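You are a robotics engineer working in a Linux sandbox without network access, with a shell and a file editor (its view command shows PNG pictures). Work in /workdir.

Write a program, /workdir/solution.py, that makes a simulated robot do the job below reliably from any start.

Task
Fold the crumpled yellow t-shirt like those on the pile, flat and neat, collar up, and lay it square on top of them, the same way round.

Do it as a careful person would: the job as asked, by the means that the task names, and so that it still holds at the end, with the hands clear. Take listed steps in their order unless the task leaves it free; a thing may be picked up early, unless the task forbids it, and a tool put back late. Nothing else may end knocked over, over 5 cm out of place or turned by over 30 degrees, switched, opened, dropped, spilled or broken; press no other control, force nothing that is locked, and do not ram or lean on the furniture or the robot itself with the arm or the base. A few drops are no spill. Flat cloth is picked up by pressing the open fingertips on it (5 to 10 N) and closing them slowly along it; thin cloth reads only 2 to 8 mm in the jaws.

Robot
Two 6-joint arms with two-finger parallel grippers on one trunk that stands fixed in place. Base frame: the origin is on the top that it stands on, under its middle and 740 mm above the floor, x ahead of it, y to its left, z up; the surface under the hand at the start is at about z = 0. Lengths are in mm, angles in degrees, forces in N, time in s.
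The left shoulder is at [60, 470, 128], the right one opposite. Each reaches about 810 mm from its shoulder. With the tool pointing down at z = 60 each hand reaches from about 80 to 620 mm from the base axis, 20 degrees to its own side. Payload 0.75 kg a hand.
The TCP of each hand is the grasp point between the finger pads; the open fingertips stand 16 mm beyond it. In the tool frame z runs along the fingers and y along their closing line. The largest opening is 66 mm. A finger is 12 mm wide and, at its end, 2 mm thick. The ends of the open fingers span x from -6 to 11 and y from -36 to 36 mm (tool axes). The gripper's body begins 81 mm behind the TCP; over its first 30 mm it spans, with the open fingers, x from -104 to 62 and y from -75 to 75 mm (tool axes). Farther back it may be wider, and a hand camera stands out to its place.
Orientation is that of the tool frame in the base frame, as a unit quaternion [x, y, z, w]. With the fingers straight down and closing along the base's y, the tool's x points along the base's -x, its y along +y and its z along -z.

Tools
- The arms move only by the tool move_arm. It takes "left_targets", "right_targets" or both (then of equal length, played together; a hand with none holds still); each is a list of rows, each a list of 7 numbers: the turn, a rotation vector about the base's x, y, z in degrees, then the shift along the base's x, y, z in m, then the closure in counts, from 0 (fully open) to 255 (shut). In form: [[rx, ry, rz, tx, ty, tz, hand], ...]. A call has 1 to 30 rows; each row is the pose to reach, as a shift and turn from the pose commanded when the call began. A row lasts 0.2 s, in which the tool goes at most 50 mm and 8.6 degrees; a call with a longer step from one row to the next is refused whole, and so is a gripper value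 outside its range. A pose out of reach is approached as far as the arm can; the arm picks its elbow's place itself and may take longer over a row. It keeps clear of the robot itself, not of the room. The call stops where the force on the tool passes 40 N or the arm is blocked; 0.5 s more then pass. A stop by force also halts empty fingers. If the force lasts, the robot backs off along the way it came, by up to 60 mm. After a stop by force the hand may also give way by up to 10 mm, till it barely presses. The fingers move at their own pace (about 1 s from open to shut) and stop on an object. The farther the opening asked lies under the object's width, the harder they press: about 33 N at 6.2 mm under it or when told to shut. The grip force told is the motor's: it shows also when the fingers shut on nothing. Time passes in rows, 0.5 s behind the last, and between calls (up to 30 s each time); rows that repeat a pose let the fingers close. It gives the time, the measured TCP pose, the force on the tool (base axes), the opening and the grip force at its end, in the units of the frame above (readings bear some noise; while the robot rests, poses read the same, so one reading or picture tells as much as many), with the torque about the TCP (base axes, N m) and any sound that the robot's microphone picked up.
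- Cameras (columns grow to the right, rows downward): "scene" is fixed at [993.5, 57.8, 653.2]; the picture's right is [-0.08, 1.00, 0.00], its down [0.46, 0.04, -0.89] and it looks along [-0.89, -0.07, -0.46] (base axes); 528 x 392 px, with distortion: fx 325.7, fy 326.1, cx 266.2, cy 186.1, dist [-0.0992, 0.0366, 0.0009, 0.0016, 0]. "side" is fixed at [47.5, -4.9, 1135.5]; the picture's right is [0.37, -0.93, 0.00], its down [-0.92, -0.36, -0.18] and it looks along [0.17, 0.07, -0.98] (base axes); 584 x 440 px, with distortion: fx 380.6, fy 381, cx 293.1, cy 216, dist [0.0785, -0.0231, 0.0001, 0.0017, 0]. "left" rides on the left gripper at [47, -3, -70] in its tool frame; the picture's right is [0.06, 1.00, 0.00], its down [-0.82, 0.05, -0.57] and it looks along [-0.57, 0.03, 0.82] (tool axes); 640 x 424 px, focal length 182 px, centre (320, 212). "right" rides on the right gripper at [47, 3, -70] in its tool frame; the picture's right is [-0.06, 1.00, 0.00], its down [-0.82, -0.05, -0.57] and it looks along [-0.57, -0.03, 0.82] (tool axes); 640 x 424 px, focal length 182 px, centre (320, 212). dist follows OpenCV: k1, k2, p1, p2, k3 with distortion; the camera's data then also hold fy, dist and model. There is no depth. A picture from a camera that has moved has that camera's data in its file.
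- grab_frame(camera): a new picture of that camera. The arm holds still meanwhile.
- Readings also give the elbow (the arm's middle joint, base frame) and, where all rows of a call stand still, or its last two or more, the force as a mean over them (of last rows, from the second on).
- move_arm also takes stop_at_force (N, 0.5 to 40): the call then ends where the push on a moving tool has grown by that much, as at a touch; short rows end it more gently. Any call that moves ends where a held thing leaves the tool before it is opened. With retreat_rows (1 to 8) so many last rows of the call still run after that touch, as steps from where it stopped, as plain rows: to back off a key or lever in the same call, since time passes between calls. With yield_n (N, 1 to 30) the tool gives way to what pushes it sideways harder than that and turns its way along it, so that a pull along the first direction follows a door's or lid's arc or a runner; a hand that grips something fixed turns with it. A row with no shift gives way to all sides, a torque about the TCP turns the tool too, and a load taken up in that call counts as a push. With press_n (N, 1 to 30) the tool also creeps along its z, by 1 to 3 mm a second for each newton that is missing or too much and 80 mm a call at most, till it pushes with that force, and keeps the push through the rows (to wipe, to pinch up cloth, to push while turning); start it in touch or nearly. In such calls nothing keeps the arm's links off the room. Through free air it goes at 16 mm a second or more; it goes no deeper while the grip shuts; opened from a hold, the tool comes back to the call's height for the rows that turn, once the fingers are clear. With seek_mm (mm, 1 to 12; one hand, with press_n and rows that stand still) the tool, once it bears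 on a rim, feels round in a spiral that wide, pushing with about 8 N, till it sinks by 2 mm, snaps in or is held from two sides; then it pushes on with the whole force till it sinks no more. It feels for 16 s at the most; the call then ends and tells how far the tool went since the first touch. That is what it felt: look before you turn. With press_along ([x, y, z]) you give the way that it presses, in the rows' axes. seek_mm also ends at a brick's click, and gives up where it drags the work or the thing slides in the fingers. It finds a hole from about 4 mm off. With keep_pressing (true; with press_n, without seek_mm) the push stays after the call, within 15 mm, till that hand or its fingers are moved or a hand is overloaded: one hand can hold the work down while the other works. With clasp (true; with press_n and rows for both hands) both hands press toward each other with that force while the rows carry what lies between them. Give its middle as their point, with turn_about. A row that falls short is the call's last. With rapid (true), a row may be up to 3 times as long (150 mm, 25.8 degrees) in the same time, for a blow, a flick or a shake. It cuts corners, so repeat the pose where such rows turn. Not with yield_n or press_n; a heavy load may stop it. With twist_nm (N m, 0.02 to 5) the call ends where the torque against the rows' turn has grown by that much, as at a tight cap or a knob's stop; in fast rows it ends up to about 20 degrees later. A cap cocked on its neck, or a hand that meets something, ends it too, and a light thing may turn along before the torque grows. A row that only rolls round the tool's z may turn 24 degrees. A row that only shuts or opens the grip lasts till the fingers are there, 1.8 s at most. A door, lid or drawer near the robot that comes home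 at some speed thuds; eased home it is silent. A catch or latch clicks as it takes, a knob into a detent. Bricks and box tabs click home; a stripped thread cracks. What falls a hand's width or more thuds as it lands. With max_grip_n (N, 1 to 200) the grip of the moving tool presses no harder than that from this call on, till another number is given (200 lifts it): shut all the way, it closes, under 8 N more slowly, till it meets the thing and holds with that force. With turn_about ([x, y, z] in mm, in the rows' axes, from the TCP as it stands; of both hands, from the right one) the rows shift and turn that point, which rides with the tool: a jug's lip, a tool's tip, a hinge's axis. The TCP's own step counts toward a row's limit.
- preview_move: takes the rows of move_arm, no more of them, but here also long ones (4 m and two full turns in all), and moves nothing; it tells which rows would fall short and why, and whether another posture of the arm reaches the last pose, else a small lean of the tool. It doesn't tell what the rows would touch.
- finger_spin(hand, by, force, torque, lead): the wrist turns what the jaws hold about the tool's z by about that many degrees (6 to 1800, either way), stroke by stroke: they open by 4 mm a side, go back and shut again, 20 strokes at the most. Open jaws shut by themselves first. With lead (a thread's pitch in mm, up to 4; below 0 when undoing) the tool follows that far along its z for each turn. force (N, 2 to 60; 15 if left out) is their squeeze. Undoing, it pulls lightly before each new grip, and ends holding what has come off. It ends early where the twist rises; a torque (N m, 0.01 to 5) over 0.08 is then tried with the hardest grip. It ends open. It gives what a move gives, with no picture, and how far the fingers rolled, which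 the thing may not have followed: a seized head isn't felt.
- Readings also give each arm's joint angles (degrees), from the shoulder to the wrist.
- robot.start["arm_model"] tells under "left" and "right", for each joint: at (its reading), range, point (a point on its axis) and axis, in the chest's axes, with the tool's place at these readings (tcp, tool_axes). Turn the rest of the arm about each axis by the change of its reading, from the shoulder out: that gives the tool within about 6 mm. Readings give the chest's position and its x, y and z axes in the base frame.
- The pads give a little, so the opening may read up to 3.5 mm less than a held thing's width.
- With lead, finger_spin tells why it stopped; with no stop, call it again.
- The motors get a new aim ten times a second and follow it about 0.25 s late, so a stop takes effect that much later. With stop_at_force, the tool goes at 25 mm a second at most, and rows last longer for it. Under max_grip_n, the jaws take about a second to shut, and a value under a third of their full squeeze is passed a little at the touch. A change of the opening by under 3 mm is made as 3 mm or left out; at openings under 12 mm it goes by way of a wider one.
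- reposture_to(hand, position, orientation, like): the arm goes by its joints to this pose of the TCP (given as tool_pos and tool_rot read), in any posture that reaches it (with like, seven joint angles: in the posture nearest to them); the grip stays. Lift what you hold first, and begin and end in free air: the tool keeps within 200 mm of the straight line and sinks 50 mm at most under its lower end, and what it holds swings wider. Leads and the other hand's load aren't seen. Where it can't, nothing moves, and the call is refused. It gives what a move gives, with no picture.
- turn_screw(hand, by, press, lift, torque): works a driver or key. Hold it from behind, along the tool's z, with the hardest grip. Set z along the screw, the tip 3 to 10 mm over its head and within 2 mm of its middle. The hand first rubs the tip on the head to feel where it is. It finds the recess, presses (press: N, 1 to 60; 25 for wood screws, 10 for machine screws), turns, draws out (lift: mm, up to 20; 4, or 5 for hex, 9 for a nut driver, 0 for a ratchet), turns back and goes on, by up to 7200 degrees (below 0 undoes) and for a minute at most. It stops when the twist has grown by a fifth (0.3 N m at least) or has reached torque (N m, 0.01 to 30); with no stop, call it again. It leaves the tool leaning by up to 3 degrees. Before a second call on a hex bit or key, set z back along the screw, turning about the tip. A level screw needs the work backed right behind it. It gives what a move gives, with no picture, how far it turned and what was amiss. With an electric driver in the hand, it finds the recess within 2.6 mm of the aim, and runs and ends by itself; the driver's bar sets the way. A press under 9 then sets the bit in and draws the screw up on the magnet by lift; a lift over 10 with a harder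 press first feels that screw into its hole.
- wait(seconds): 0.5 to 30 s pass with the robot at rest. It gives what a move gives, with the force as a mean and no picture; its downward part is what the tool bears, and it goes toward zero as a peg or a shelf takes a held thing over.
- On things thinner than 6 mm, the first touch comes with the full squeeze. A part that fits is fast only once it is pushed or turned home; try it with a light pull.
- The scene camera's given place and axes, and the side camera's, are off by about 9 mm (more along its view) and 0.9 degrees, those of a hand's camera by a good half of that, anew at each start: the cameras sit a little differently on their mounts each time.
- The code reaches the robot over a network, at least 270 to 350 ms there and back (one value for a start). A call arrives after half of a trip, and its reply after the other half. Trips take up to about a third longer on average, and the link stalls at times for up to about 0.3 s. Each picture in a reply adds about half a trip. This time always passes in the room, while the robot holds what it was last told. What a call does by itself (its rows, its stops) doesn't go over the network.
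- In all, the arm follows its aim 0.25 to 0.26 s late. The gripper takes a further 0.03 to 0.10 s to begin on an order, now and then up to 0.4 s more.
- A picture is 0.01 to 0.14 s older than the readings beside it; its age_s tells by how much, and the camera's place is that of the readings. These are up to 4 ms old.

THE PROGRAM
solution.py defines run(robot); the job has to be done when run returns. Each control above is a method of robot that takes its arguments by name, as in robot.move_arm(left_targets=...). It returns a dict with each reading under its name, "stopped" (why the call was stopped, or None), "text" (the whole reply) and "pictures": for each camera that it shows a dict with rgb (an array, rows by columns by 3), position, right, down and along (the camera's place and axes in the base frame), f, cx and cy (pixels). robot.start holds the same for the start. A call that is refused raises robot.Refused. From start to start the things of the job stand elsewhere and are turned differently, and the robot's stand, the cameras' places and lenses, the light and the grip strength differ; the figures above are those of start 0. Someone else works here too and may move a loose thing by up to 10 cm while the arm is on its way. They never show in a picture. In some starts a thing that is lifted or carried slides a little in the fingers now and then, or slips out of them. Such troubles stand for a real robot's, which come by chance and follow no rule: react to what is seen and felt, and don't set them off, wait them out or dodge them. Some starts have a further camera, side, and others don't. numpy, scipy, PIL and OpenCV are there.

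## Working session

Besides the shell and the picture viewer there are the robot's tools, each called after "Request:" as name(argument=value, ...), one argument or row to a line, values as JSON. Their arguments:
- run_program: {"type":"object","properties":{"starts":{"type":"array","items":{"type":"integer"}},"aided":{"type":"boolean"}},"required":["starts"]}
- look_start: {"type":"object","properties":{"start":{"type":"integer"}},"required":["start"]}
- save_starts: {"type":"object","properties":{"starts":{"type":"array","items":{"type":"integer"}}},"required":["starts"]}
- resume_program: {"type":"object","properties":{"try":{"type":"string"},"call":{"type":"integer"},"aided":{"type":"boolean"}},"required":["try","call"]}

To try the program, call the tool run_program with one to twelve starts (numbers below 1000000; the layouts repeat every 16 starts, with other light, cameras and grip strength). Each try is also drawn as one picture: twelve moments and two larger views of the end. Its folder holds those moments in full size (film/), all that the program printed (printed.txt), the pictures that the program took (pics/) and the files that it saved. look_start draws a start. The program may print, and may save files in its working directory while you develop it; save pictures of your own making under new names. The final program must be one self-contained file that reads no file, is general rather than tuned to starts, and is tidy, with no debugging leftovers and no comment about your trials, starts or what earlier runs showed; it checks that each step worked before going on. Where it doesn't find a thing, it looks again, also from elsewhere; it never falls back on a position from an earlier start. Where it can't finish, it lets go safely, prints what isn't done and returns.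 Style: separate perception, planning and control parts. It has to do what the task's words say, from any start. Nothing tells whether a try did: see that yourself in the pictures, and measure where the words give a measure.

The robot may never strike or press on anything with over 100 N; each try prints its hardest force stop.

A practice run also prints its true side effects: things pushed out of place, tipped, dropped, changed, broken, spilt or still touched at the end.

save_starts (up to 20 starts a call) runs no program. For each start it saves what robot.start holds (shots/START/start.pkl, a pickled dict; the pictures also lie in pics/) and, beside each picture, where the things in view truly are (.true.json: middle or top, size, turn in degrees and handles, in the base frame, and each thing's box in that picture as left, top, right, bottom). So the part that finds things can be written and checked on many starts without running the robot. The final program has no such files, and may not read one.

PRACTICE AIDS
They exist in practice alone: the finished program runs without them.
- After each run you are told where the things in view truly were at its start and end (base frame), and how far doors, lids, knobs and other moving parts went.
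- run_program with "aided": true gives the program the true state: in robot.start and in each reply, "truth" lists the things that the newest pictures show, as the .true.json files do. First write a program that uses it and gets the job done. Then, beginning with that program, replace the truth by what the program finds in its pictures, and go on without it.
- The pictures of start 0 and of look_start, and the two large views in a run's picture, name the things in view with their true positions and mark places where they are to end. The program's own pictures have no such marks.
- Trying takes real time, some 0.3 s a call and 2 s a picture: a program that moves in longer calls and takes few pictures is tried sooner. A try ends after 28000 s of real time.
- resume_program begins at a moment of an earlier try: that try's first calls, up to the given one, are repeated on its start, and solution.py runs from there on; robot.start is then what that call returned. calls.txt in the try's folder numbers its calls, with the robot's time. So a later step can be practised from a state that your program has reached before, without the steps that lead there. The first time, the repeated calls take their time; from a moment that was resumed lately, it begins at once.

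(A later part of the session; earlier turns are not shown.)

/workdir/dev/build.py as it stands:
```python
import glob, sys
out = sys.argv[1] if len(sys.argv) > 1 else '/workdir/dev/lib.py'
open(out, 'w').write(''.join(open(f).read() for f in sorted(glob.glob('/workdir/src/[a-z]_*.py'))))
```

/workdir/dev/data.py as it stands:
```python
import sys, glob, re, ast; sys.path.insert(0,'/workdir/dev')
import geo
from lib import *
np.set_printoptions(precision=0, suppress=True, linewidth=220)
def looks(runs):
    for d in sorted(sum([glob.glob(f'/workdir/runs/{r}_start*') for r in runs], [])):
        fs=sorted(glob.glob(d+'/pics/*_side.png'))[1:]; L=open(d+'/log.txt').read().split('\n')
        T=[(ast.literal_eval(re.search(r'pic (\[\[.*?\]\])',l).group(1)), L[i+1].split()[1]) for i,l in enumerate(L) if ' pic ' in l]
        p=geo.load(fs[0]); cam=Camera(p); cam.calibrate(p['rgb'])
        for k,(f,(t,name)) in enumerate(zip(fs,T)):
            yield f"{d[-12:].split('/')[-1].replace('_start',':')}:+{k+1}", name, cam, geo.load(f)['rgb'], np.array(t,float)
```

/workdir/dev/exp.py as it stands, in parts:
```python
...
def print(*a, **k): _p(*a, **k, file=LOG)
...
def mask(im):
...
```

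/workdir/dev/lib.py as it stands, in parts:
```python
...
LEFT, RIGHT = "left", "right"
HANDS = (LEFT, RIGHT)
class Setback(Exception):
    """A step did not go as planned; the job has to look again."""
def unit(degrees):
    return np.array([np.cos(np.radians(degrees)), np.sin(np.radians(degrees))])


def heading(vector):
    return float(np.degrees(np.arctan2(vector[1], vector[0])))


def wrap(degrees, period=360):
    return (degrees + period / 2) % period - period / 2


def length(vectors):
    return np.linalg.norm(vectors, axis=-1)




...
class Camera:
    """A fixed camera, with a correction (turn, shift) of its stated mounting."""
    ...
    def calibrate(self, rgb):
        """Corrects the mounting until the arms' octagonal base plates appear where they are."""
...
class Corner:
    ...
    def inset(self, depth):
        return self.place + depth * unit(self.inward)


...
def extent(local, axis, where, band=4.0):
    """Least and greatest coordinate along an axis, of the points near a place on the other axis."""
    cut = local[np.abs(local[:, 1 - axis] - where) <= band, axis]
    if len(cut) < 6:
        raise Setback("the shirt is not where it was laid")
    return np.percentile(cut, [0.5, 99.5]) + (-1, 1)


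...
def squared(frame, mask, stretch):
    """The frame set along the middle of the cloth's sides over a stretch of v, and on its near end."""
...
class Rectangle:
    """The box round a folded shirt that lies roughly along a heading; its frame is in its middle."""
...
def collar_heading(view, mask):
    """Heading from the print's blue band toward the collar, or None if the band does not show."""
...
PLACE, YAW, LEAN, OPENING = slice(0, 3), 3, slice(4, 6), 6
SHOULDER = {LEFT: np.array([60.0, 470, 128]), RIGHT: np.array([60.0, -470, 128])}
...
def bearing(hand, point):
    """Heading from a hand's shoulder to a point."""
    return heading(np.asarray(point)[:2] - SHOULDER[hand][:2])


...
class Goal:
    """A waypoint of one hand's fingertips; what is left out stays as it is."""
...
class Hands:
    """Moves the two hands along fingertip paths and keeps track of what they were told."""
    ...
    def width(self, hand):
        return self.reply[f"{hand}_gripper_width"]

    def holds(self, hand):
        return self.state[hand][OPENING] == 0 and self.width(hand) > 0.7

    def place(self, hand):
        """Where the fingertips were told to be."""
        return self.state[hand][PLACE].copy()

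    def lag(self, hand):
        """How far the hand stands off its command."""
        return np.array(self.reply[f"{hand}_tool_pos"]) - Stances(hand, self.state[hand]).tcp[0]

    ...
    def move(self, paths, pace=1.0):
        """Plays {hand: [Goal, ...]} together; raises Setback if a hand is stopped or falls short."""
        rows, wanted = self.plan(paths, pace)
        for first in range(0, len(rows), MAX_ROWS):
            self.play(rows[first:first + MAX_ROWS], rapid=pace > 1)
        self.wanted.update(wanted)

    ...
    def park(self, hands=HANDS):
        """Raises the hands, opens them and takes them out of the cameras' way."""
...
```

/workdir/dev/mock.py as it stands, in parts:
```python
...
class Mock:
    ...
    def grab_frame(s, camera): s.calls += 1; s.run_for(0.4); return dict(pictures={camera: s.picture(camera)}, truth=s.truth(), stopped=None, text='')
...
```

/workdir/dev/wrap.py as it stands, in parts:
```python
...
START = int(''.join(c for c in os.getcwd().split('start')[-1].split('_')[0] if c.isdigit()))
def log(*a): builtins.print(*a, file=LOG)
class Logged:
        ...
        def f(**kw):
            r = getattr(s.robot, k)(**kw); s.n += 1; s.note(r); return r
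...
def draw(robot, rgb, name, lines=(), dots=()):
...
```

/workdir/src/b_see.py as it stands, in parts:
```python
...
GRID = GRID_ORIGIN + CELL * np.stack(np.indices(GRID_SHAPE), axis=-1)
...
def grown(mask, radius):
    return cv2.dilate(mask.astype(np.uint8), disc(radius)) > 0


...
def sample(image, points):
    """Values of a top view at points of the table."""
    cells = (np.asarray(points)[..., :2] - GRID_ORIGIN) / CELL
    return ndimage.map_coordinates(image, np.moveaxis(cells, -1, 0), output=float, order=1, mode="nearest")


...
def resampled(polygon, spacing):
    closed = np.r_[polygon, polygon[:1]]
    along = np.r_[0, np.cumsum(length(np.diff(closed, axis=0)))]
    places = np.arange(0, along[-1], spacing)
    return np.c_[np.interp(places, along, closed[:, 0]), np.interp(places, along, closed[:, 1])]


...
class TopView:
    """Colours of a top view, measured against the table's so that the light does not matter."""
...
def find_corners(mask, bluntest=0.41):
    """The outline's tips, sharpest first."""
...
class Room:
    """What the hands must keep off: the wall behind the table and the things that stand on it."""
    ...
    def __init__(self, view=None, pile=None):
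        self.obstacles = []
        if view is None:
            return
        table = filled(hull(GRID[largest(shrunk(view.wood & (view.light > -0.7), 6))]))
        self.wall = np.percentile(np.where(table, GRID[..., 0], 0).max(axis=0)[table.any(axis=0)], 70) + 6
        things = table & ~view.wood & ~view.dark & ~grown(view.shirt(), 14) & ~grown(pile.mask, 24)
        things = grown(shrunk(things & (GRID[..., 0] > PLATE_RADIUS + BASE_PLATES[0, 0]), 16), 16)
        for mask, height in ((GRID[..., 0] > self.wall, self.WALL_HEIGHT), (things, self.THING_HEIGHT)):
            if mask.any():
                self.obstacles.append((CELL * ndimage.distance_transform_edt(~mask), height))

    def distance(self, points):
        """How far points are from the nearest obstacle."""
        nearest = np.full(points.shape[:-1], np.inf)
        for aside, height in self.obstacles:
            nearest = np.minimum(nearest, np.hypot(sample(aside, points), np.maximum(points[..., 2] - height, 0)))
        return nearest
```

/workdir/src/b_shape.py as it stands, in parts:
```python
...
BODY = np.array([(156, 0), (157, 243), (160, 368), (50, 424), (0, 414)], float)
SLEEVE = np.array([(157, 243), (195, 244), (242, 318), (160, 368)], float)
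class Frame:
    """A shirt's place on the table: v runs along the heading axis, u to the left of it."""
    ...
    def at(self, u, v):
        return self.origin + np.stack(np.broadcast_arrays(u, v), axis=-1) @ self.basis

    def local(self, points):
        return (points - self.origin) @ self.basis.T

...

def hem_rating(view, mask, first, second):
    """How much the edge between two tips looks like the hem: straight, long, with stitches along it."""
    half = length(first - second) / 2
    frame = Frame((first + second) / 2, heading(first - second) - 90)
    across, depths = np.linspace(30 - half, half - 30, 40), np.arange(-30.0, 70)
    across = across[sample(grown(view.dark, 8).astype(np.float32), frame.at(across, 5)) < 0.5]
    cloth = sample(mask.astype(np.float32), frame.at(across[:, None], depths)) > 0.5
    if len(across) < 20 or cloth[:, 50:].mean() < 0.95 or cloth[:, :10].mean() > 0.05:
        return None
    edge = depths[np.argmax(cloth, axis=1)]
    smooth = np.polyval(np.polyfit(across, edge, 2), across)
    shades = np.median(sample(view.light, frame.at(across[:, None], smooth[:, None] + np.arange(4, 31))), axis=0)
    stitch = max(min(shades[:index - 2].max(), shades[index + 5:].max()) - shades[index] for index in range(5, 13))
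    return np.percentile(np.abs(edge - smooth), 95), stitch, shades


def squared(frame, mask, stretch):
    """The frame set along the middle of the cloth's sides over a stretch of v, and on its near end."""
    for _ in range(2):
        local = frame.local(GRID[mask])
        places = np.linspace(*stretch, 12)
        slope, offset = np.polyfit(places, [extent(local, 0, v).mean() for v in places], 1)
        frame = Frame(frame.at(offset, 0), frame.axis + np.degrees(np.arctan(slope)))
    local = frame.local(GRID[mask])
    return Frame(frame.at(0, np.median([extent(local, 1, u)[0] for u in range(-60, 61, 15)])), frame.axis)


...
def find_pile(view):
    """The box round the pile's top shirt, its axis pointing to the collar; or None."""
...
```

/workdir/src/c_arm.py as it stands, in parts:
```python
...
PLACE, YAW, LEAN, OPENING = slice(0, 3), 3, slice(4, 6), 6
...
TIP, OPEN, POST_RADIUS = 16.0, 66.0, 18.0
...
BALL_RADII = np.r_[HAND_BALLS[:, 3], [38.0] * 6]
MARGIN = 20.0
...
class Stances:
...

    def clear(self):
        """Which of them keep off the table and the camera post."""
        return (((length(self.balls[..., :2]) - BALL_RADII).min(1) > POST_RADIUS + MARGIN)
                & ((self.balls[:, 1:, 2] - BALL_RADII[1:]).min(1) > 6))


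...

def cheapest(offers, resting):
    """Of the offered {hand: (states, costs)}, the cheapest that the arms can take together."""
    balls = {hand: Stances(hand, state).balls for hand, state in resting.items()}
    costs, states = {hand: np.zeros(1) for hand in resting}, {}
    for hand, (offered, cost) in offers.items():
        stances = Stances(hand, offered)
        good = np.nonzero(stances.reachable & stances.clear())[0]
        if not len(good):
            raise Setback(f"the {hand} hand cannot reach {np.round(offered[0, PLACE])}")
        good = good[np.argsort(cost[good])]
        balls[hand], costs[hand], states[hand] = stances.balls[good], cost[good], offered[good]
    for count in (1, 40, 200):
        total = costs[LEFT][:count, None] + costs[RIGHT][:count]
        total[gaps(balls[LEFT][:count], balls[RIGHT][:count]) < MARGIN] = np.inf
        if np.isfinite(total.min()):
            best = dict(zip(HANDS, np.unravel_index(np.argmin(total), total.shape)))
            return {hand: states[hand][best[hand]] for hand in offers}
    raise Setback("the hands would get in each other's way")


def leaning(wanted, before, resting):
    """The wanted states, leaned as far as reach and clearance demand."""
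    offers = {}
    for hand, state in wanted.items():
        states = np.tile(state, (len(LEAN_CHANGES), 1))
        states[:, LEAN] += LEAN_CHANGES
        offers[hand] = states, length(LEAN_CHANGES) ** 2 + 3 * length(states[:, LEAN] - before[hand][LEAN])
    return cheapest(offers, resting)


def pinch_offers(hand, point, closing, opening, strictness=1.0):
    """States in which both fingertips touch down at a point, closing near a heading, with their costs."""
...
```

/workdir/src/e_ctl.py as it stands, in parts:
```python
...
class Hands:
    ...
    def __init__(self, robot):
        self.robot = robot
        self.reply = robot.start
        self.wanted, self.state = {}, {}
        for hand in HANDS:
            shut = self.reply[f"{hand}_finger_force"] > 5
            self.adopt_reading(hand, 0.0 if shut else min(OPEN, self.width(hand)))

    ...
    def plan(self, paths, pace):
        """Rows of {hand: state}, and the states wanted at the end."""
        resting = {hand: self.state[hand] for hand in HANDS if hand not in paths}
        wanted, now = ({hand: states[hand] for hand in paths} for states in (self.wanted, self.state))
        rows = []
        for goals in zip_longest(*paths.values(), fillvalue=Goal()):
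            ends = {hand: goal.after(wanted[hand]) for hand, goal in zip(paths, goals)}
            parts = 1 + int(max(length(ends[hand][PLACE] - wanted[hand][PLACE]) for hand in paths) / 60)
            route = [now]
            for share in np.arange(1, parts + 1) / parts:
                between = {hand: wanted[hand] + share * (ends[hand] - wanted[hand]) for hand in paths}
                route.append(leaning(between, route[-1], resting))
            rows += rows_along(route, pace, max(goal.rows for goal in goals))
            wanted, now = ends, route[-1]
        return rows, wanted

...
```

View /workdir/view/a.png

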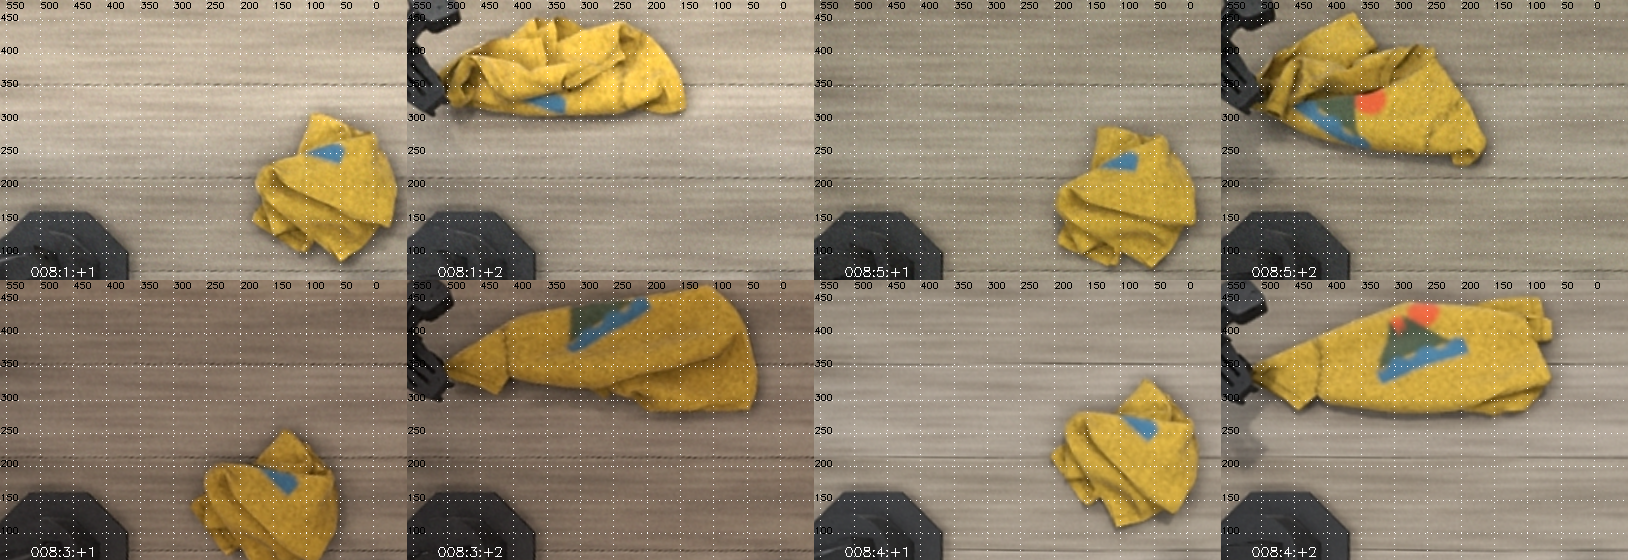

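```bash
cd /workdir; python3 - <<'E'
p='src/b_see.py'; s=open(p).read()
s=s.replace('''        self.wall = np.percentile(np.where(table, GRID[..., 0], 0).max(axis=0)[table.any(axis=0)], 70) + 6
''','''        shades = np.median(view.light[:, table.any(axis=0)], axis=1)
        self.wall = GRID[np.argmin(np.gradient(shades) * (GRID[:, 0, 0] > GRID[table][:, 0].max() - 50)), 0, 0]
''')
open(p,'w').write(s)
p='src/b_shape.py'; s=open(p).read()
a=s.index('def hem_rating'); b=s.index('def squared')
s=s[:a]+'''def is_hem(view, mask, first, second):
    """Whether the edge between two points is straight and has a row of stitches along it."""
    half = length(first - second) / 2
    frame = Frame((first + second) / 2, heading(first - second) - 90)
    across, depths = np.linspace(30 - half, half - 30, 40), np.arange(-30.0, 70)
    across = across[sample(grown(view.dark, 8).astype(np.float32), frame.at(across, 5)) < 0.5]
    cloth = sample(mask.astype(np.float32), frame.at(across[:, None], depths)) > 0.5
    if len(across) < 20 or cloth[:, 50:].mean() < 0.95 or cloth[:, :10].mean() > 0.05:
        return False
    edge = depths[np.argmax(cloth, axis=1)]
    smooth = np.polyval(np.polyfit(across, edge, 2), across)
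    shades = np.median(sample(view.light, frame.at(across[:, None], smooth[:, None] + np.arange(4, 31))), axis=0)
    stitches = max(min(shades[:index - 2].max(), shades[index + 5:].max()) - shades[index] for index in range(5, 13))
    return np.percentile(np.abs(edge - smooth), 95) < 3.5 and stitches > 0.02


def find_hem(view, mask):
    """The hem's two corners, the left one first as seen from the hem toward the collar; or None."""
    pairs = [(first, second) for first, second in permutations(find_corners(mask, 0.42), 2)
             if 278 < length(first.place - second.place) < 335 and is_hem(view, mask, first.place, second.place)]
    return min(pairs, key=lambda pair: pair[0].share + pair[1].share, default=None)


'''+s[b:]
open(p,'w').write(s)
p='src/c_arm.py'; s=open(p).read()
s=s.replace('''    def clear(self):
        """Which of them keep off the table and the camera post."""
        return (((length(self.balls[..., :2]) - BALL_RADII).min(1) > POST_RADIUS + MARGIN)
''','''    def clear(self, room):
        """Which of them keep off the table, the camera post and the room."""
        return (((length(self.balls[..., :2]) - BALL_RADII).min(1) > POST_RADIUS + MARGIN)
                & ((room.distance(self.balls) - BALL_RADII).min(1) > MARGIN)
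''')
s=s.replace('def cheapest(offers, resting):','def cheapest(offers, resting, room):').replace('stances.clear()','stances.clear(room)').replace('def leaning(wanted, before, resting):','def leaning(wanted, before, resting, room):').replace('return cheapest(offers, resting)','return cheapest(offers, resting, room)')
open(p,'w').write(s)
p='src/e_ctl.py'; s=open(p).read()
s=s.replace('leaning(between, route[-1], resting)','leaning(between, route[-1], resting, self.room)').replace('''        self.reply = robot.start
''','''        self.reply = robot.start
        self.room = Room()
''')
open(p,'w').write(s)
E
python3 dev/build.py; cat > /tmp/t3.py <<'E'
import sys; sys.path.insert(0,'/workdir/dev')
from data import *
for tag,name,cam,rgb,t in looks(['008']):
    if name=='heap':
        v=TopView(cam,rgb,4.); pile=find_pile(TopView(cam,rgb,60.)); room=Room(v,pile); print(room.wall,end=' ')
print()
res=[]
shirt=np.r_[BODY[:2],SLEEVE[1:],BODY[3:]]; shirt=resampled(np.r_[shirt,shirt[::-1]*(-1,1)],15)
for ax in range(-60,91,15):
  best=[]
  for cx in range(260,421,20):
    for cy in range(0,221,20):
        fr=Frame(Frame((cx,cy),ax).at(0,-205),ax); P=fr.at(*shirt.T)
        pl=np.abs(pile.frame.local(P))-pile.size/2
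        if P[:,0].max()>600 or length(P).min()<70 or length(P-(60,470)).min()<125 or pl.max(1).min()<25 or room.distance(np.c_[P,0*P[:,0]]).min()<20: continue
        tot=0; det=[]
        try:
            for side in (1,-1):
                opts=[]
                for far in HANDS:
                    try:
                        spec={h:fr.at(side*88,385 if h==far else 16) for h in HANDS}
                        G=cheapest({h:pinch_offers(h,np.r_[p,25],ax+90,30) for h,p in spec.items()},{},room)
                        c=sum(length(g[LEAN])**2+wrap(g[YAW]-ax,180)**2 for g in G.values())
                        W={h:np.r_[spec[h]-side*195*unit(ax+90),160,g[YAW],0,0,0] for h,g in G.items()}
                        T=leaning(W,W,{},room); c2=sum(length(g[LEAN])**2 for g in T.values())
                        opts.append((c+0.4*c2,far[0],[round(length(g[LEAN])) for g in G.values()],[round(wrap(g[YAW]-ax,180)) for g in G.values()],[round(length(g[LEAN])) for g in T.values()]))
                    except Setback: pass
                if not opts: raise Setback('x')
                o=min(opts); tot+=o[0]; det.append(o[1:])
            G=cheapest({h:pinch_offers(h,np.r_[fr.at(fr.side(h)*70,205),25],ax,40) for h in HANDS},{},room)
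            tot+=sum(length(g[LEAN])**2+wrap(g[YAW]+90-ax,180)**2 for g in G.values()); det.append([(round(length(g[LEAN])),round(g[YAW])) for g in G.values()])
            best.append((round(tot),ax,cx,cy,det))
        except Setback: pass
  for b in sorted(best)[:2]: print(b)
E
time python3 /tmp/t3.py
```

```text
632.0 634.0 634.0 634.0 630.0 634.0 634.0 630.0 634.0 632.0 632.0 634.0 
(897, -60, 260, 100, [('r', [0, 8], [0, -9], [0, 0]), ('r', [0, 0], [-5, -6], [0, 21]), [(12, 20), (16, 33)]])
(1108, -60, 260, 120, [('r', [0, 16], [4, -7], [0, 0]), ('r', [0, 0], [-5, -5], [0, 25]), [(12, 22), (16, 34)]])
(3548, -45, 260, 120, [('r', [0, 36], [1, -34], [0, 0]), ('r', [0, 0], [-2, -6], [0, 36]), [(12, 34), (16, 50)]])
(4232, -45, 280, 120, [('r', [0, 36], [-1, -41], [0, 0]), ('r', [0, 0], [-4, -8], [0, 39]), [(8, 36), (20, 48)]])
(4248, -30, 340, 0, [('r', [0, 36], [-2, 32], [0, 0]), ('r', [0, 8], [-3, 8], [0, 39]), [(24, -112), (24, 59)]])
(4827, -30, 340, 20, [('r', [0, 40], [-6, 33], [0, 0]), ('r', [0, 8], [-2, 10], [0, 42]), [(24, -111), (24, 60)]])
(4720, -15, 300, 20, [('r', [0, 40], [-7, 29], [5, 0]), ('r', [4, 4], [-5, 10], [0, 46]), [(24, -98), (24, 74)]])
(5523, -15, 300, 40, [('r', [0, 44], [-6, 36], [7, 0]), ('r', [4, 0], [-5, 5], [0, 49]), [(24, -103), (24, 75)]])
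(4238, 0, 280, 40, [('l', [0, 20], [-5, -27], [36, 18]), ('r', [0, 4], [-9, 5], [0, 54]), [(24, -89), (24, 87)]])
(4639, 0, 300, 40, [('l', [0, 20], [-3, -29], [39, 11]), ('r', [0, 8], [-6, 9], [0, 58]), [(24, -86), (24, 85)]])
(2799, 15, 320, 80, [('l', [0, 8], [-5, 16], [32, 0]), ('l', [20, 0], [-16, 7], [0, 20]), [(24, -71), (24, 102)]])
(3057, 15, 280, 80, [('l', [0, 20], [-8, -28], [22, 0]), ('l', [12, 0], [-7, 7], [0, 21]), [(24, -76), (24, 100)]])
(1526, 30, 260, 100, [('l', [0, 8], [-9, 1], [7, 0]), ('l', [0, 0], [-6, 7], [0, 14]), [(24, -62), (24, 113)]])
(1543, 30, 280, 100, [('l', [0, 4], [-8, 5], [11, 0]), ('l', [0, 0], [-10, 4], [0, 11]), [(24, -59), (24, 111)]])
(1472, 45, 300, 120, [('l', [0, 0], [-7, 4], [5, 0]), ('l', [0, 0], [-7, 4], [0, 5]), [(16, -46), (32, 128)]])
(1544, 45, 320, 100, [('l', [0, 0], [-8, 2], [11, 0]), ('l', [0, 0], [-7, 0], [0, 0]), [(16, -45), (32, 125)]])
(1968, 60, 320, 80, [('l', [0, 0], [7, 0], [0, 0]), ('l', [0, 0], [9, 1], [0, 0]), [(12, -31), (36, 130)]])
(2490, 60, 320, 100, [('l', [0, 0], [10, 1], [0, 0]), ('l', [0, 0], [11, 2], [0, 0]), [(16, -35), (32, 119)]])
(1692, 75, 260, 80, [('l', [0, 0], [7, -1], [0, 0]), ('l', [0, 0], [9, -1], [0, 0]), [(32, -22), (12, 3)]])
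(2180, 75, 280, 80, [('l', [0, 0], [4, 3], [0, 0]), ('l', [0, 0], [5, -4], [0, 0]), [(32, -20), (16, 14)]])
(1172, 90, 280, 80, [('l', [0, 0], [2, -2], [0, 0]), ('l', [0, 0], [8, -4], [0, 0]), [(20, -171), (20, 14)]])
(1203, 90, 260, 80, [('l', [0, 0], [4, 1], [0, 0]), ('l', [0, 0], [6, -3], [0, 0]), [(16, -168), (16, 22)]])
real	0m37.497s
user	0m34.238s
sys	0m3.509s
```

```bash
cd /workdir; cat > dev/exp3.py <<'E'
import sys; sys.path.insert(0, '/workdir/dev')
from lib import *
from wrap import *
V = START % 16
LEANIN = 25*(V % 2); OVER = (2, 12)[V//2 % 2]; TW = (30, 22)[V//4 % 2]
INSET = (14, 28)[(V+V//2) % 2]; HW = (32, 44)[(V//2+V//4) % 2]; ONTABLE = V % 4 == 3
F = 88.; BED = Frame((125, 30), 22); TMAX = 95

class Job:
    def __init__(s, robot):
        s.robot = robot; s.hands = Hands(robot); s.camera = None
    def look(s, name, z=4.0):
        p = s.robot.grab_frame(camera='side')['pictures']['side']; s.rgb = p['rgb']
        first = s.camera is None
        if first: s.camera = Camera(p); s.camera.calibrate(p['rgb'])
        s.view = TopView(s.camera, p['rgb'], z); s.mask = s.view.shirt(); s.corners = find_corners(s.mask); s.P = GRID[s.mask]
        if first: s.pile = find_pile(TopView(s.camera, s.rgb, 60.)); s.hands.room = Room(s.view, s.pile)
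        draw(s.robot, s.view.rgb, name, [], [c.place for c in s.corners]); log('LOOK', name, 'area', s.mask.sum()*4//100)
    def snap(s, *cams):
        for h in cams: s.robot.grab_frame(camera=h)
    def pinch(s, spec, width=40, strict=1.0, floor=0, rise=30):
        H = s.hands
        G = cheapest({h: pinch_offers(h, np.r_[p, floor+25], a, width, strict) for h, (p, a) in spec.items()}, {h: H.state[h] for h in HANDS if h not in spec}, H.room)
        H.move({h: [Goal((*H.place(h)[:2], max(H.place(h)[2], floor+85))), Goal((*g[:2], floor+85), g[YAW], g[LEAN], width), Goal((*g[:2], floor+22), rows=2)] for h, g in G.items()}, pace=2)
        aim = {h: g[:2]-np.clip(H.lag(h)[:2], -8, 8)*0.8 for h, g in G.items()}
        H.move({h: [Goal((*p, floor-1.5), rows=2), Goal(), Goal(opening=0), Goal((*p, floor+rise))] for h, p in aim.items()})
        for h, (p, a) in spec.items(): log('PINCH', h, p, 'dev', round(wrap(G[h][YAW]+90-a, 180)), 'lean', G[h][LEAN], 'width', width, 'held', H.width(h), 'at', H.place(h)+H.lag(h))
        if not all(H.holds(h) for h in spec): raise Setback('empty')
    def release(s, hands=HANDS, width=36):
        s.hands.move({h: [Goal(opening=width), Goal(s.hands.place(h)+(0, 0, 55))] for h in hands})
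    def hang_and_lay(s, corner):
        H = s.hands; s.pinch({LEFT: (corner.inset(8), corner.inward+90)}, width=30)
        p = H.place(LEFT)[:2]; top = np.array([370, -10, 570])
        H.move({LEFT: [Goal((*(0.6*p+0.4*top[:2]), 280), bearing(LEFT, p), (0, 0)), Goal(top, bearing(LEFT, top))]}, pace=1.6)
        H.move({LEFT: [Goal((370, -20, 530)), Goal((350, 250, 290), -45), Goal((335, 450, 80), -45), Goal((330, 500, 25))]}, pace=1.2)
        if not H.holds(LEFT): raise Setback('lost')
    def drape(s, span, fr, drop, travel, yaws=None, land=14):
        H = s.hands; at = lambda h, v, z, d=span: (*fr.at(fr.side(h)*d/2, v), z)
        mid = (H.place(LEFT)+H.place(RIGHT))[:2]/2; now = heading(H.place(LEFT)-H.place(RIGHT))-90; turn = wrap(fr.axis-now, 180)
        up = Frame((mid+fr.at(0, travel))/2, fr.axis-turn/2)
        yaws = yaws or {h: 0.8*bearing(h, at(h, travel/2, 0)) for h in HANDS}
        H.move({h: [Goal((*up.at(up.side(h)*(span-16)/2, 0), 0.68*(drop+40)), (yaws[h]+H.wanted[h][YAW])/2, (0, 0)), Goal(at(h, travel, drop+40), yaws[h])] for h in HANDS}, pace=1.4)
        log('  stretch', round(span), 'lag', H.lag(LEFT), H.lag(RIGHT), 'lean', H.state[LEFT][LEAN], H.state[RIGHT][LEAN])
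        if not all(H.holds(h) for h in HANDS): raise Setback('lost')
        H.move({h: [Goal(at(h, travel, drop+10)), Goal(at(h, 0.8*travel, 0.9*drop)), Goal(at(h, 0.12*travel, 60)), Goal(at(h, 0, land))] for h in HANDS})
        if not all(H.holds(h) for h in HANDS): raise Setback('lost')
    def sep(s): return length(s.hands.place(LEFT)[:2]-s.hands.place(RIGHT)[:2])
    def unfold(s):
        H = s.hands; state = 'heap'; s.look('heap'); swaps = 0; SHOW = Frame((495, 130), 180)
        for step in range(9):
            if s.robot.t > TMAX: return False
            try:
                hem = find_hem(s.view, s.mask) if state != 'line' else None
                if hem:
                    a, b = sorted(hem, key=lambda c: -c.place[1]); log('ACT hem'); ax = heading(a.place-b.place)
                    held = [h for h in HANDS if H.state[h][OPENING] == 0]
                    if held: s.release(held)
                    s.pinch({LEFT: (a.inset(14), ax), RIGHT: (b.inset(14), ax)}, width=34, strict=0.2)
                    turn = wrap(BED.axis+90-ax); s.frame = BED
                    s.drape(s.sep()-10, Frame(BED.at(0, 10), BED.axis), 410, 355, {h: H.wanted[h][YAW]+turn for h in HANDS}, 8); s.release(); H.park(); s.look('hem')
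                    return True
                if state == 'line':
                    hold = H.place(LEFT)[:2]; far = max(s.corners, key=lambda c: length(c.place-hold)); L = length(far.place-hold); log('  line length', L.round())
                    if L > 400:
                        log('ACT both'); s.pinch({RIGHT: (far.inset(12), far.inward+90)}, width=34)
                        s.drape(s.sep()+6, SHOW, 330, 305); state = 'draped'; swaps = 0; s.look('draped')
                    else:
                        log('ACT rehang'); s.release([LEFT]); s.hang_and_lay(far); s.look('line')
                elif state == 'draped' and swaps < 2:
                    A, B = H.place(LEFT)[:2], H.place(RIGHT)[:2]
                    cands = [(length(c.place-(B if h == LEFT else A)), h, c) for c in s.corners for h in HANDS if SHOW.local(c.place)[1] > 130]
                    if not cands: raise Setback('no apex')
                    d, h, c = max(cands, key=lambda t: t[0]); log('ACT apex', h, d.round(), c.place)
                    s.release([h]); s.pinch({h: (c.inset(12), c.inward+90)}, width=34, strict=0.4)
                    s.drape(s.sep()+4, SHOW, 330, 305); swaps += 1; s.look('apex')
                else:
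                    if state == 'draped': s.release(); H.park([RIGHT])
                    c = min(s.corners, key=lambda c: c.share+0.0012*length(c.place-SHOULDER[LEFT][:2])); log('ACT hang', c.place, round(c.share, 2))
                    s.hang_and_lay(c); state = 'line'; s.look('line')
            except Setback as e:
                log('SETBACK', e)
                for h in HANDS:
                    if H.place(h)[2] > 150 and H.holds(h): H.move({h: [Goal((350, 200 if h == LEFT else -50, H.place(h)[2])), Goal((350, 300 if h == LEFT else -50, 120), bearing(h, (350, 100)))]}, pace=1.5)
                s.release(); H.park(); state = 'heap'; s.look('setback')
        return False
    def tuck(s, side, u):
        H = s.hands; fr = s.frame; uv = fr.local(s.P); lo, hi = extent(uv, 1, side*u); inward = -side*fr.basis[0]
        log('ACT tuck', side, round(u), lo, hi)
        spec = {LEFT: fr.at(side*u, hi-18), RIGHT: fr.at(side*u, lo+16)}
        s.pinch({h: (p, fr.axis+90) for h, p in spec.items()}, width=TW, strict=2, rise=10)
        l0 = {h: H.wanted[h][LEAN] for h in HANDS}; at = lambda h, d, z: (*(spec[h]+d*inward), z)
        H.move({h: [Goal(at(h, 25, 55)), Goal(at(h, 100, 125)), Goal(at(h, 185, 165))] for h in HANDS}); s.snap('scene')
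        H.move({h: [Goal(at(h, 190, 118)), Goal(at(h, 135, 108)), Goal(at(h, 95, 44), lean=l0[h]+LEANIN*inward/2), Goal(at(h, 36, 38), lean=l0[h]+LEANIN*inward), Goal(at(h, -OVER, 8))] for h in HANDS})
        log('  laid', *[(fr.local((H.place(h)+H.lag(h))[:2]), H.lag(h), H.state[h][LEAN], H.width(h)) for h in HANDS]); s.snap(LEFT, RIGHT)
        s.release(width=26); H.park()
    def fold(s):
        H = s.hands; s.frame = fr = squared(s.frame, s.mask, (50, 200)); uv = fr.local(s.P)
        log('FLAT', fr.origin, round(fr.axis), 'W', extent(uv, 0, 100), 'L', uv[:, 1].max().round(), 'u', uv[:, 0].min().round(), uv[:, 0].max().round(), 'print', collar_heading(s.view, s.mask))
        s.tuck(-1, F); s.look('right', 6); uv = fr.local(s.P)
        vs = np.linspace(50, 340, 8); es = [extent(uv, 0, v)[0] for v in vs]; k = np.polyfit(vs, es, 1); log('EDGE', np.array(es), np.array([extent(uv, 0, v)[1] for v in vs]))
        s.frame = fr = Frame(fr.at(k[1]+F+2, 0), fr.axis+np.degrees(np.arctan(k[0])))
        s.tuck(1, F); s.look('strip', 8); s.snap('scene')
        s.frame = fr = squared(fr, s.mask, (40, 370)); uv = fr.local(s.P); L = np.percentile(uv[:, 1], 99.8)
        log('STRIP', fr.origin, round(fr.axis), [extent(uv, 0, v) for v in (25, 100, 200, 300, 370)], L.round())
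        vc = L-220; e = extent(uv, 0, vc); us = {RIGHT: e[0]+INSET, LEFT: e[1]-INSET}; log('ACT half', vc.round(), e)
        s.pinch({h: (fr.at(us[h], vc), fr.axis) for h in HANDS}, width=HW, strict=2, floor=0, rise=15); s.snap(LEFT, RIGHT)
        pf, top = (Frame((300, 60), fr.axis), 0) if ONTABLE else (s.pile.frame, 62); turn = wrap(pf.axis-fr.axis); yaws = {h: H.wanted[h][YAW]+turn for h in HANDS}
        at = lambda f, h, v, z: (*f.at(us[h], v), z)
        H.move({h: [Goal(at(fr, h, vc, 240)), Goal(at(pf, h, 160, top+240), yaws[h])] for h in HANDS}); s.snap('scene')
        H.move({h: [Goal(at(pf, h, 150, top+195)), Goal(at(pf, h, 85, top+180)), Goal(at(pf, h, -92, top+40)), Goal(at(pf, h, -110, top+14))] for h in HANDS})
        log('  laid', *[(pf.local((H.place(h)+H.lag(h))[:2]), H.lag(h), H.state[h][LEAN], H.width(h)) for h in HANDS]); s.snap('scene', LEFT, RIGHT)
        s.release(width=30); H.park(); s.look('pile', top+13); s.snap('scene')
        box = Rectangle(s.mask, pf.axis); log('RESULT', pf.local(box.frame.origin), round(box.frame.axis-pf.axis), box.size, round(box.fill, 2))
def run(robot):
    job = Job(Logged(robot)); log('VARIANT leanin', LEANIN, 'over', OVER, 'tw', TW, 'inset', INSET, 'hw', HW, 'ontable', ONTABLE)
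    try:
        job.hands.park()
        if os.environ.get('FLAT'): job.frame = BED; job.look('flat'); job.fold()
        elif job.unfold(): job.fold()
    except Setback as e: log('END', e); job.look('end')
E
(FLAT=1 python3 dev/mock.py 0 dev/exp3.py "flat=(310,105,22,True)" & python3 dev/mock.py 1 dev/exp3.py; wait); grep -v '#' mock/m_start0/log.txt; grep -v '#' mock/m_start1/log.txt; grep '#.*t=' mock/m_start0/log.txt | cut -c1-30 | tr '\n' ' '
```

```text
mock 0 sim 53 real 32
mock 1 sim 103 real 90
VARIANT leanin 0 over 2 tw 30 inset 14 hw 32 ontable False
LOOK flat area 1438
FLAT [118.  37.] 22 W [-158.  158.] L 427.0 u -242.0 242.0 print 21.681508587607812
ACT tuck -1 88 -1.0200950218215055 407.53191151937864
PINCH left [512. 101.] dev -1 lean [7. 3.] width 30 held 3.5 at [512. 101.  10.]
PINCH right [165. -39.] dev 0 lean [0. 0.] width 30 held 3.0 at [165. -39.  10.]
  laid (array([-90., 390.]), array([-0.,  0.,  0.]), array([7., 3.]), 3.5) (array([-90.,  15.]), array([-0.,  0.,  0.]), array([0., 0.]), 3.0)
LOOK right area 1061
EDGE [-92. -91. -91. -90. -92. -92. -93. -93.] [148. 147. 148. 149. 149. 194. 219. 205.]
ACT tuck 1 88 0.47838822367227873 403.1631826102955
PINCH left [444. 260.] dev -2 lean [0. 0.] width 30 held 3.5 at [444. 260.  10.]
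PINCH right [101. 124.] dev 28 lean [5. 6.] width 30 held 3.0 at [101. 124.  10.]
  laid (array([ 90., 385.]), array([ 0., -0.,  0.]), array([0., 0.]), 3.5) (array([90., 17.]), array([ 0., -0.,  0.]), array([5., 6.]), 3.0)
LOOK strip area 805
STRIP [119.  42.] 23 [array([-98., 105.]), array([-98.,  96.]), array([-96.,  94.]), array([-94.,  97.]), array([-94.,  97.])] 419.0
ACT half 199.0 [-96.  94.]
PINCH left [270. 194.] dev 2 lean [  9. -18.] width 32 held 4.0 at [270. 194.  15.]
PINCH right [334.  45.] dev -3 lean [-7. 19.] width 32 held 6.0 at [334.  45.  15.]
  laid (array([  80., -110.]), array([ 0., -0.,  0.]), array([-16., -23.]), 4.0) (array([ -82., -110.]), array([0., 0., 0.]), array([-2., 14.]), 6.0)
LOOK pile area 509
RESULT [ 17. -33.] 6 [256. 229.] 0.87
VARIANT leanin 25 over 2 tw 30 inset 28 hw 32 ontable False
LOOK heap area 343
ACT hang [202. 182.] 0.38
PINCH left [204. 174.] dev 0 lean [ 0. -0.] width 30 held 7.0 at [204. 174.  30.]
LOOK line area 450
  line length 339.0
ACT rehang
PINCH left [373. 172.] dev 7 lean [ 0. -0.] width 30 held 3.0 at [373. 172.  30.]
LOOK line area 556
  line length 460.0
ACT both
PINCH right [474.  76.] dev -21 lean [ 4. 36.] width 34 held 4.5 at [474.  76.  30.]
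  stretch 454 lag [ 1.  0. -1.] [ 1.  1. -1.] lean [ 5. -5.] [ 0. 10.]
LOOK draped area 982
ACT apex right 452.0 [212.   4.]
PINCH right [221.  11.] dev 10 lean [0. 0.] width 34 held 3.0 at [221.  11.  30.]
  stretch 445 lag [ 1.  0. -1.] [ 0.  0. -1.] lean [ 5. -5.] [ 0. 10.]
LOOK apex area 949
ACT apex right 462.0 [253. -41.]
PINCH right [261. -33.] dev 6 lean [0. 0.] width 34 held 4.0 at [261. -33.  30.]
  stretch 454 lag [ 1. -0. -1.] [ 0.  0. -1.] lean [ 5. -5.] [ 0. 10.]
LOOK apex area 878
ACT hang [510. 366.] 0.3
PINCH left [507. 358.] dev -8 lean [0. 0.] width 30 held 4.0 at [507. 358.  30.]
LOOK line area 546
  line length 433.0
ACT both
PINCH right [364.  80.] dev 1 lean [ 5. 15.] width 34 held 3.5 at [364.  80.  29.]
  stretch 428 lag [ 1.  0. -1.] [ 1.  1. -1.] lean [ 5. -5.] [ 5. 10.]
LOOK draped area 887
ACT apex right 406.0 [231.  36.]
PINCH right [241.  42.] dev 12 lean [0. 0.] width 34 held 3.0 at [241.  42.  30.]
  stretch 398 lag [ 1.  0. -1.] [ 0.  0. -1.] lean [ 5. -5.] [ 0. 15.]
LOOK apex area 937
  #1 t=1.3 real=0 cpu=0.0 | l    #3 t=4.3 real=0 cpu=0.4 | l    #4 t=6.3 real=1 cpu=0.0 | l    #5 t=8.8 real=2 cpu=0.1 | l    #7 t=11.8 real=2 cpu=0.1 | l   #10 t=14.2 real=1 cpu=0.0 |    #11 t=16.6 real=0 cpu=0.1 |    #13 t=20.1 real=0 cpu=0.3 |    #14 t=22.1 real=1 cpu=0.1 |    #15 t=24.5 real=2 cpu=0.1 |    #17 t=27.6 real=2 cpu=0.1 |    #20 t=29.9 real=1 cpu=0.0 |    #21 t=32.6 real=0 cpu=0.1 |    #24 t=36.2 real=0 cpu=0.2 |    #25 t=38.3 real=1 cpu=0.0 |    #28 t=42.9 real=3 cpu=0.2 |    #30 t=46.4 real=2 cpu=0.1 |    #34 t=49.0 real=1 cpu=0.0 |    #35 t=52.2 real=3 cpu=0.1 |  
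```

```bash
cd /workdir; sed -i 's/BED = Frame((125, 30), 22); TMAX = 95/BED = Frame((128, 24), 22); TMAX = 70/' dev/exp3.py; cp dev/exp3.py solution.py
```

```text
(no output)
```

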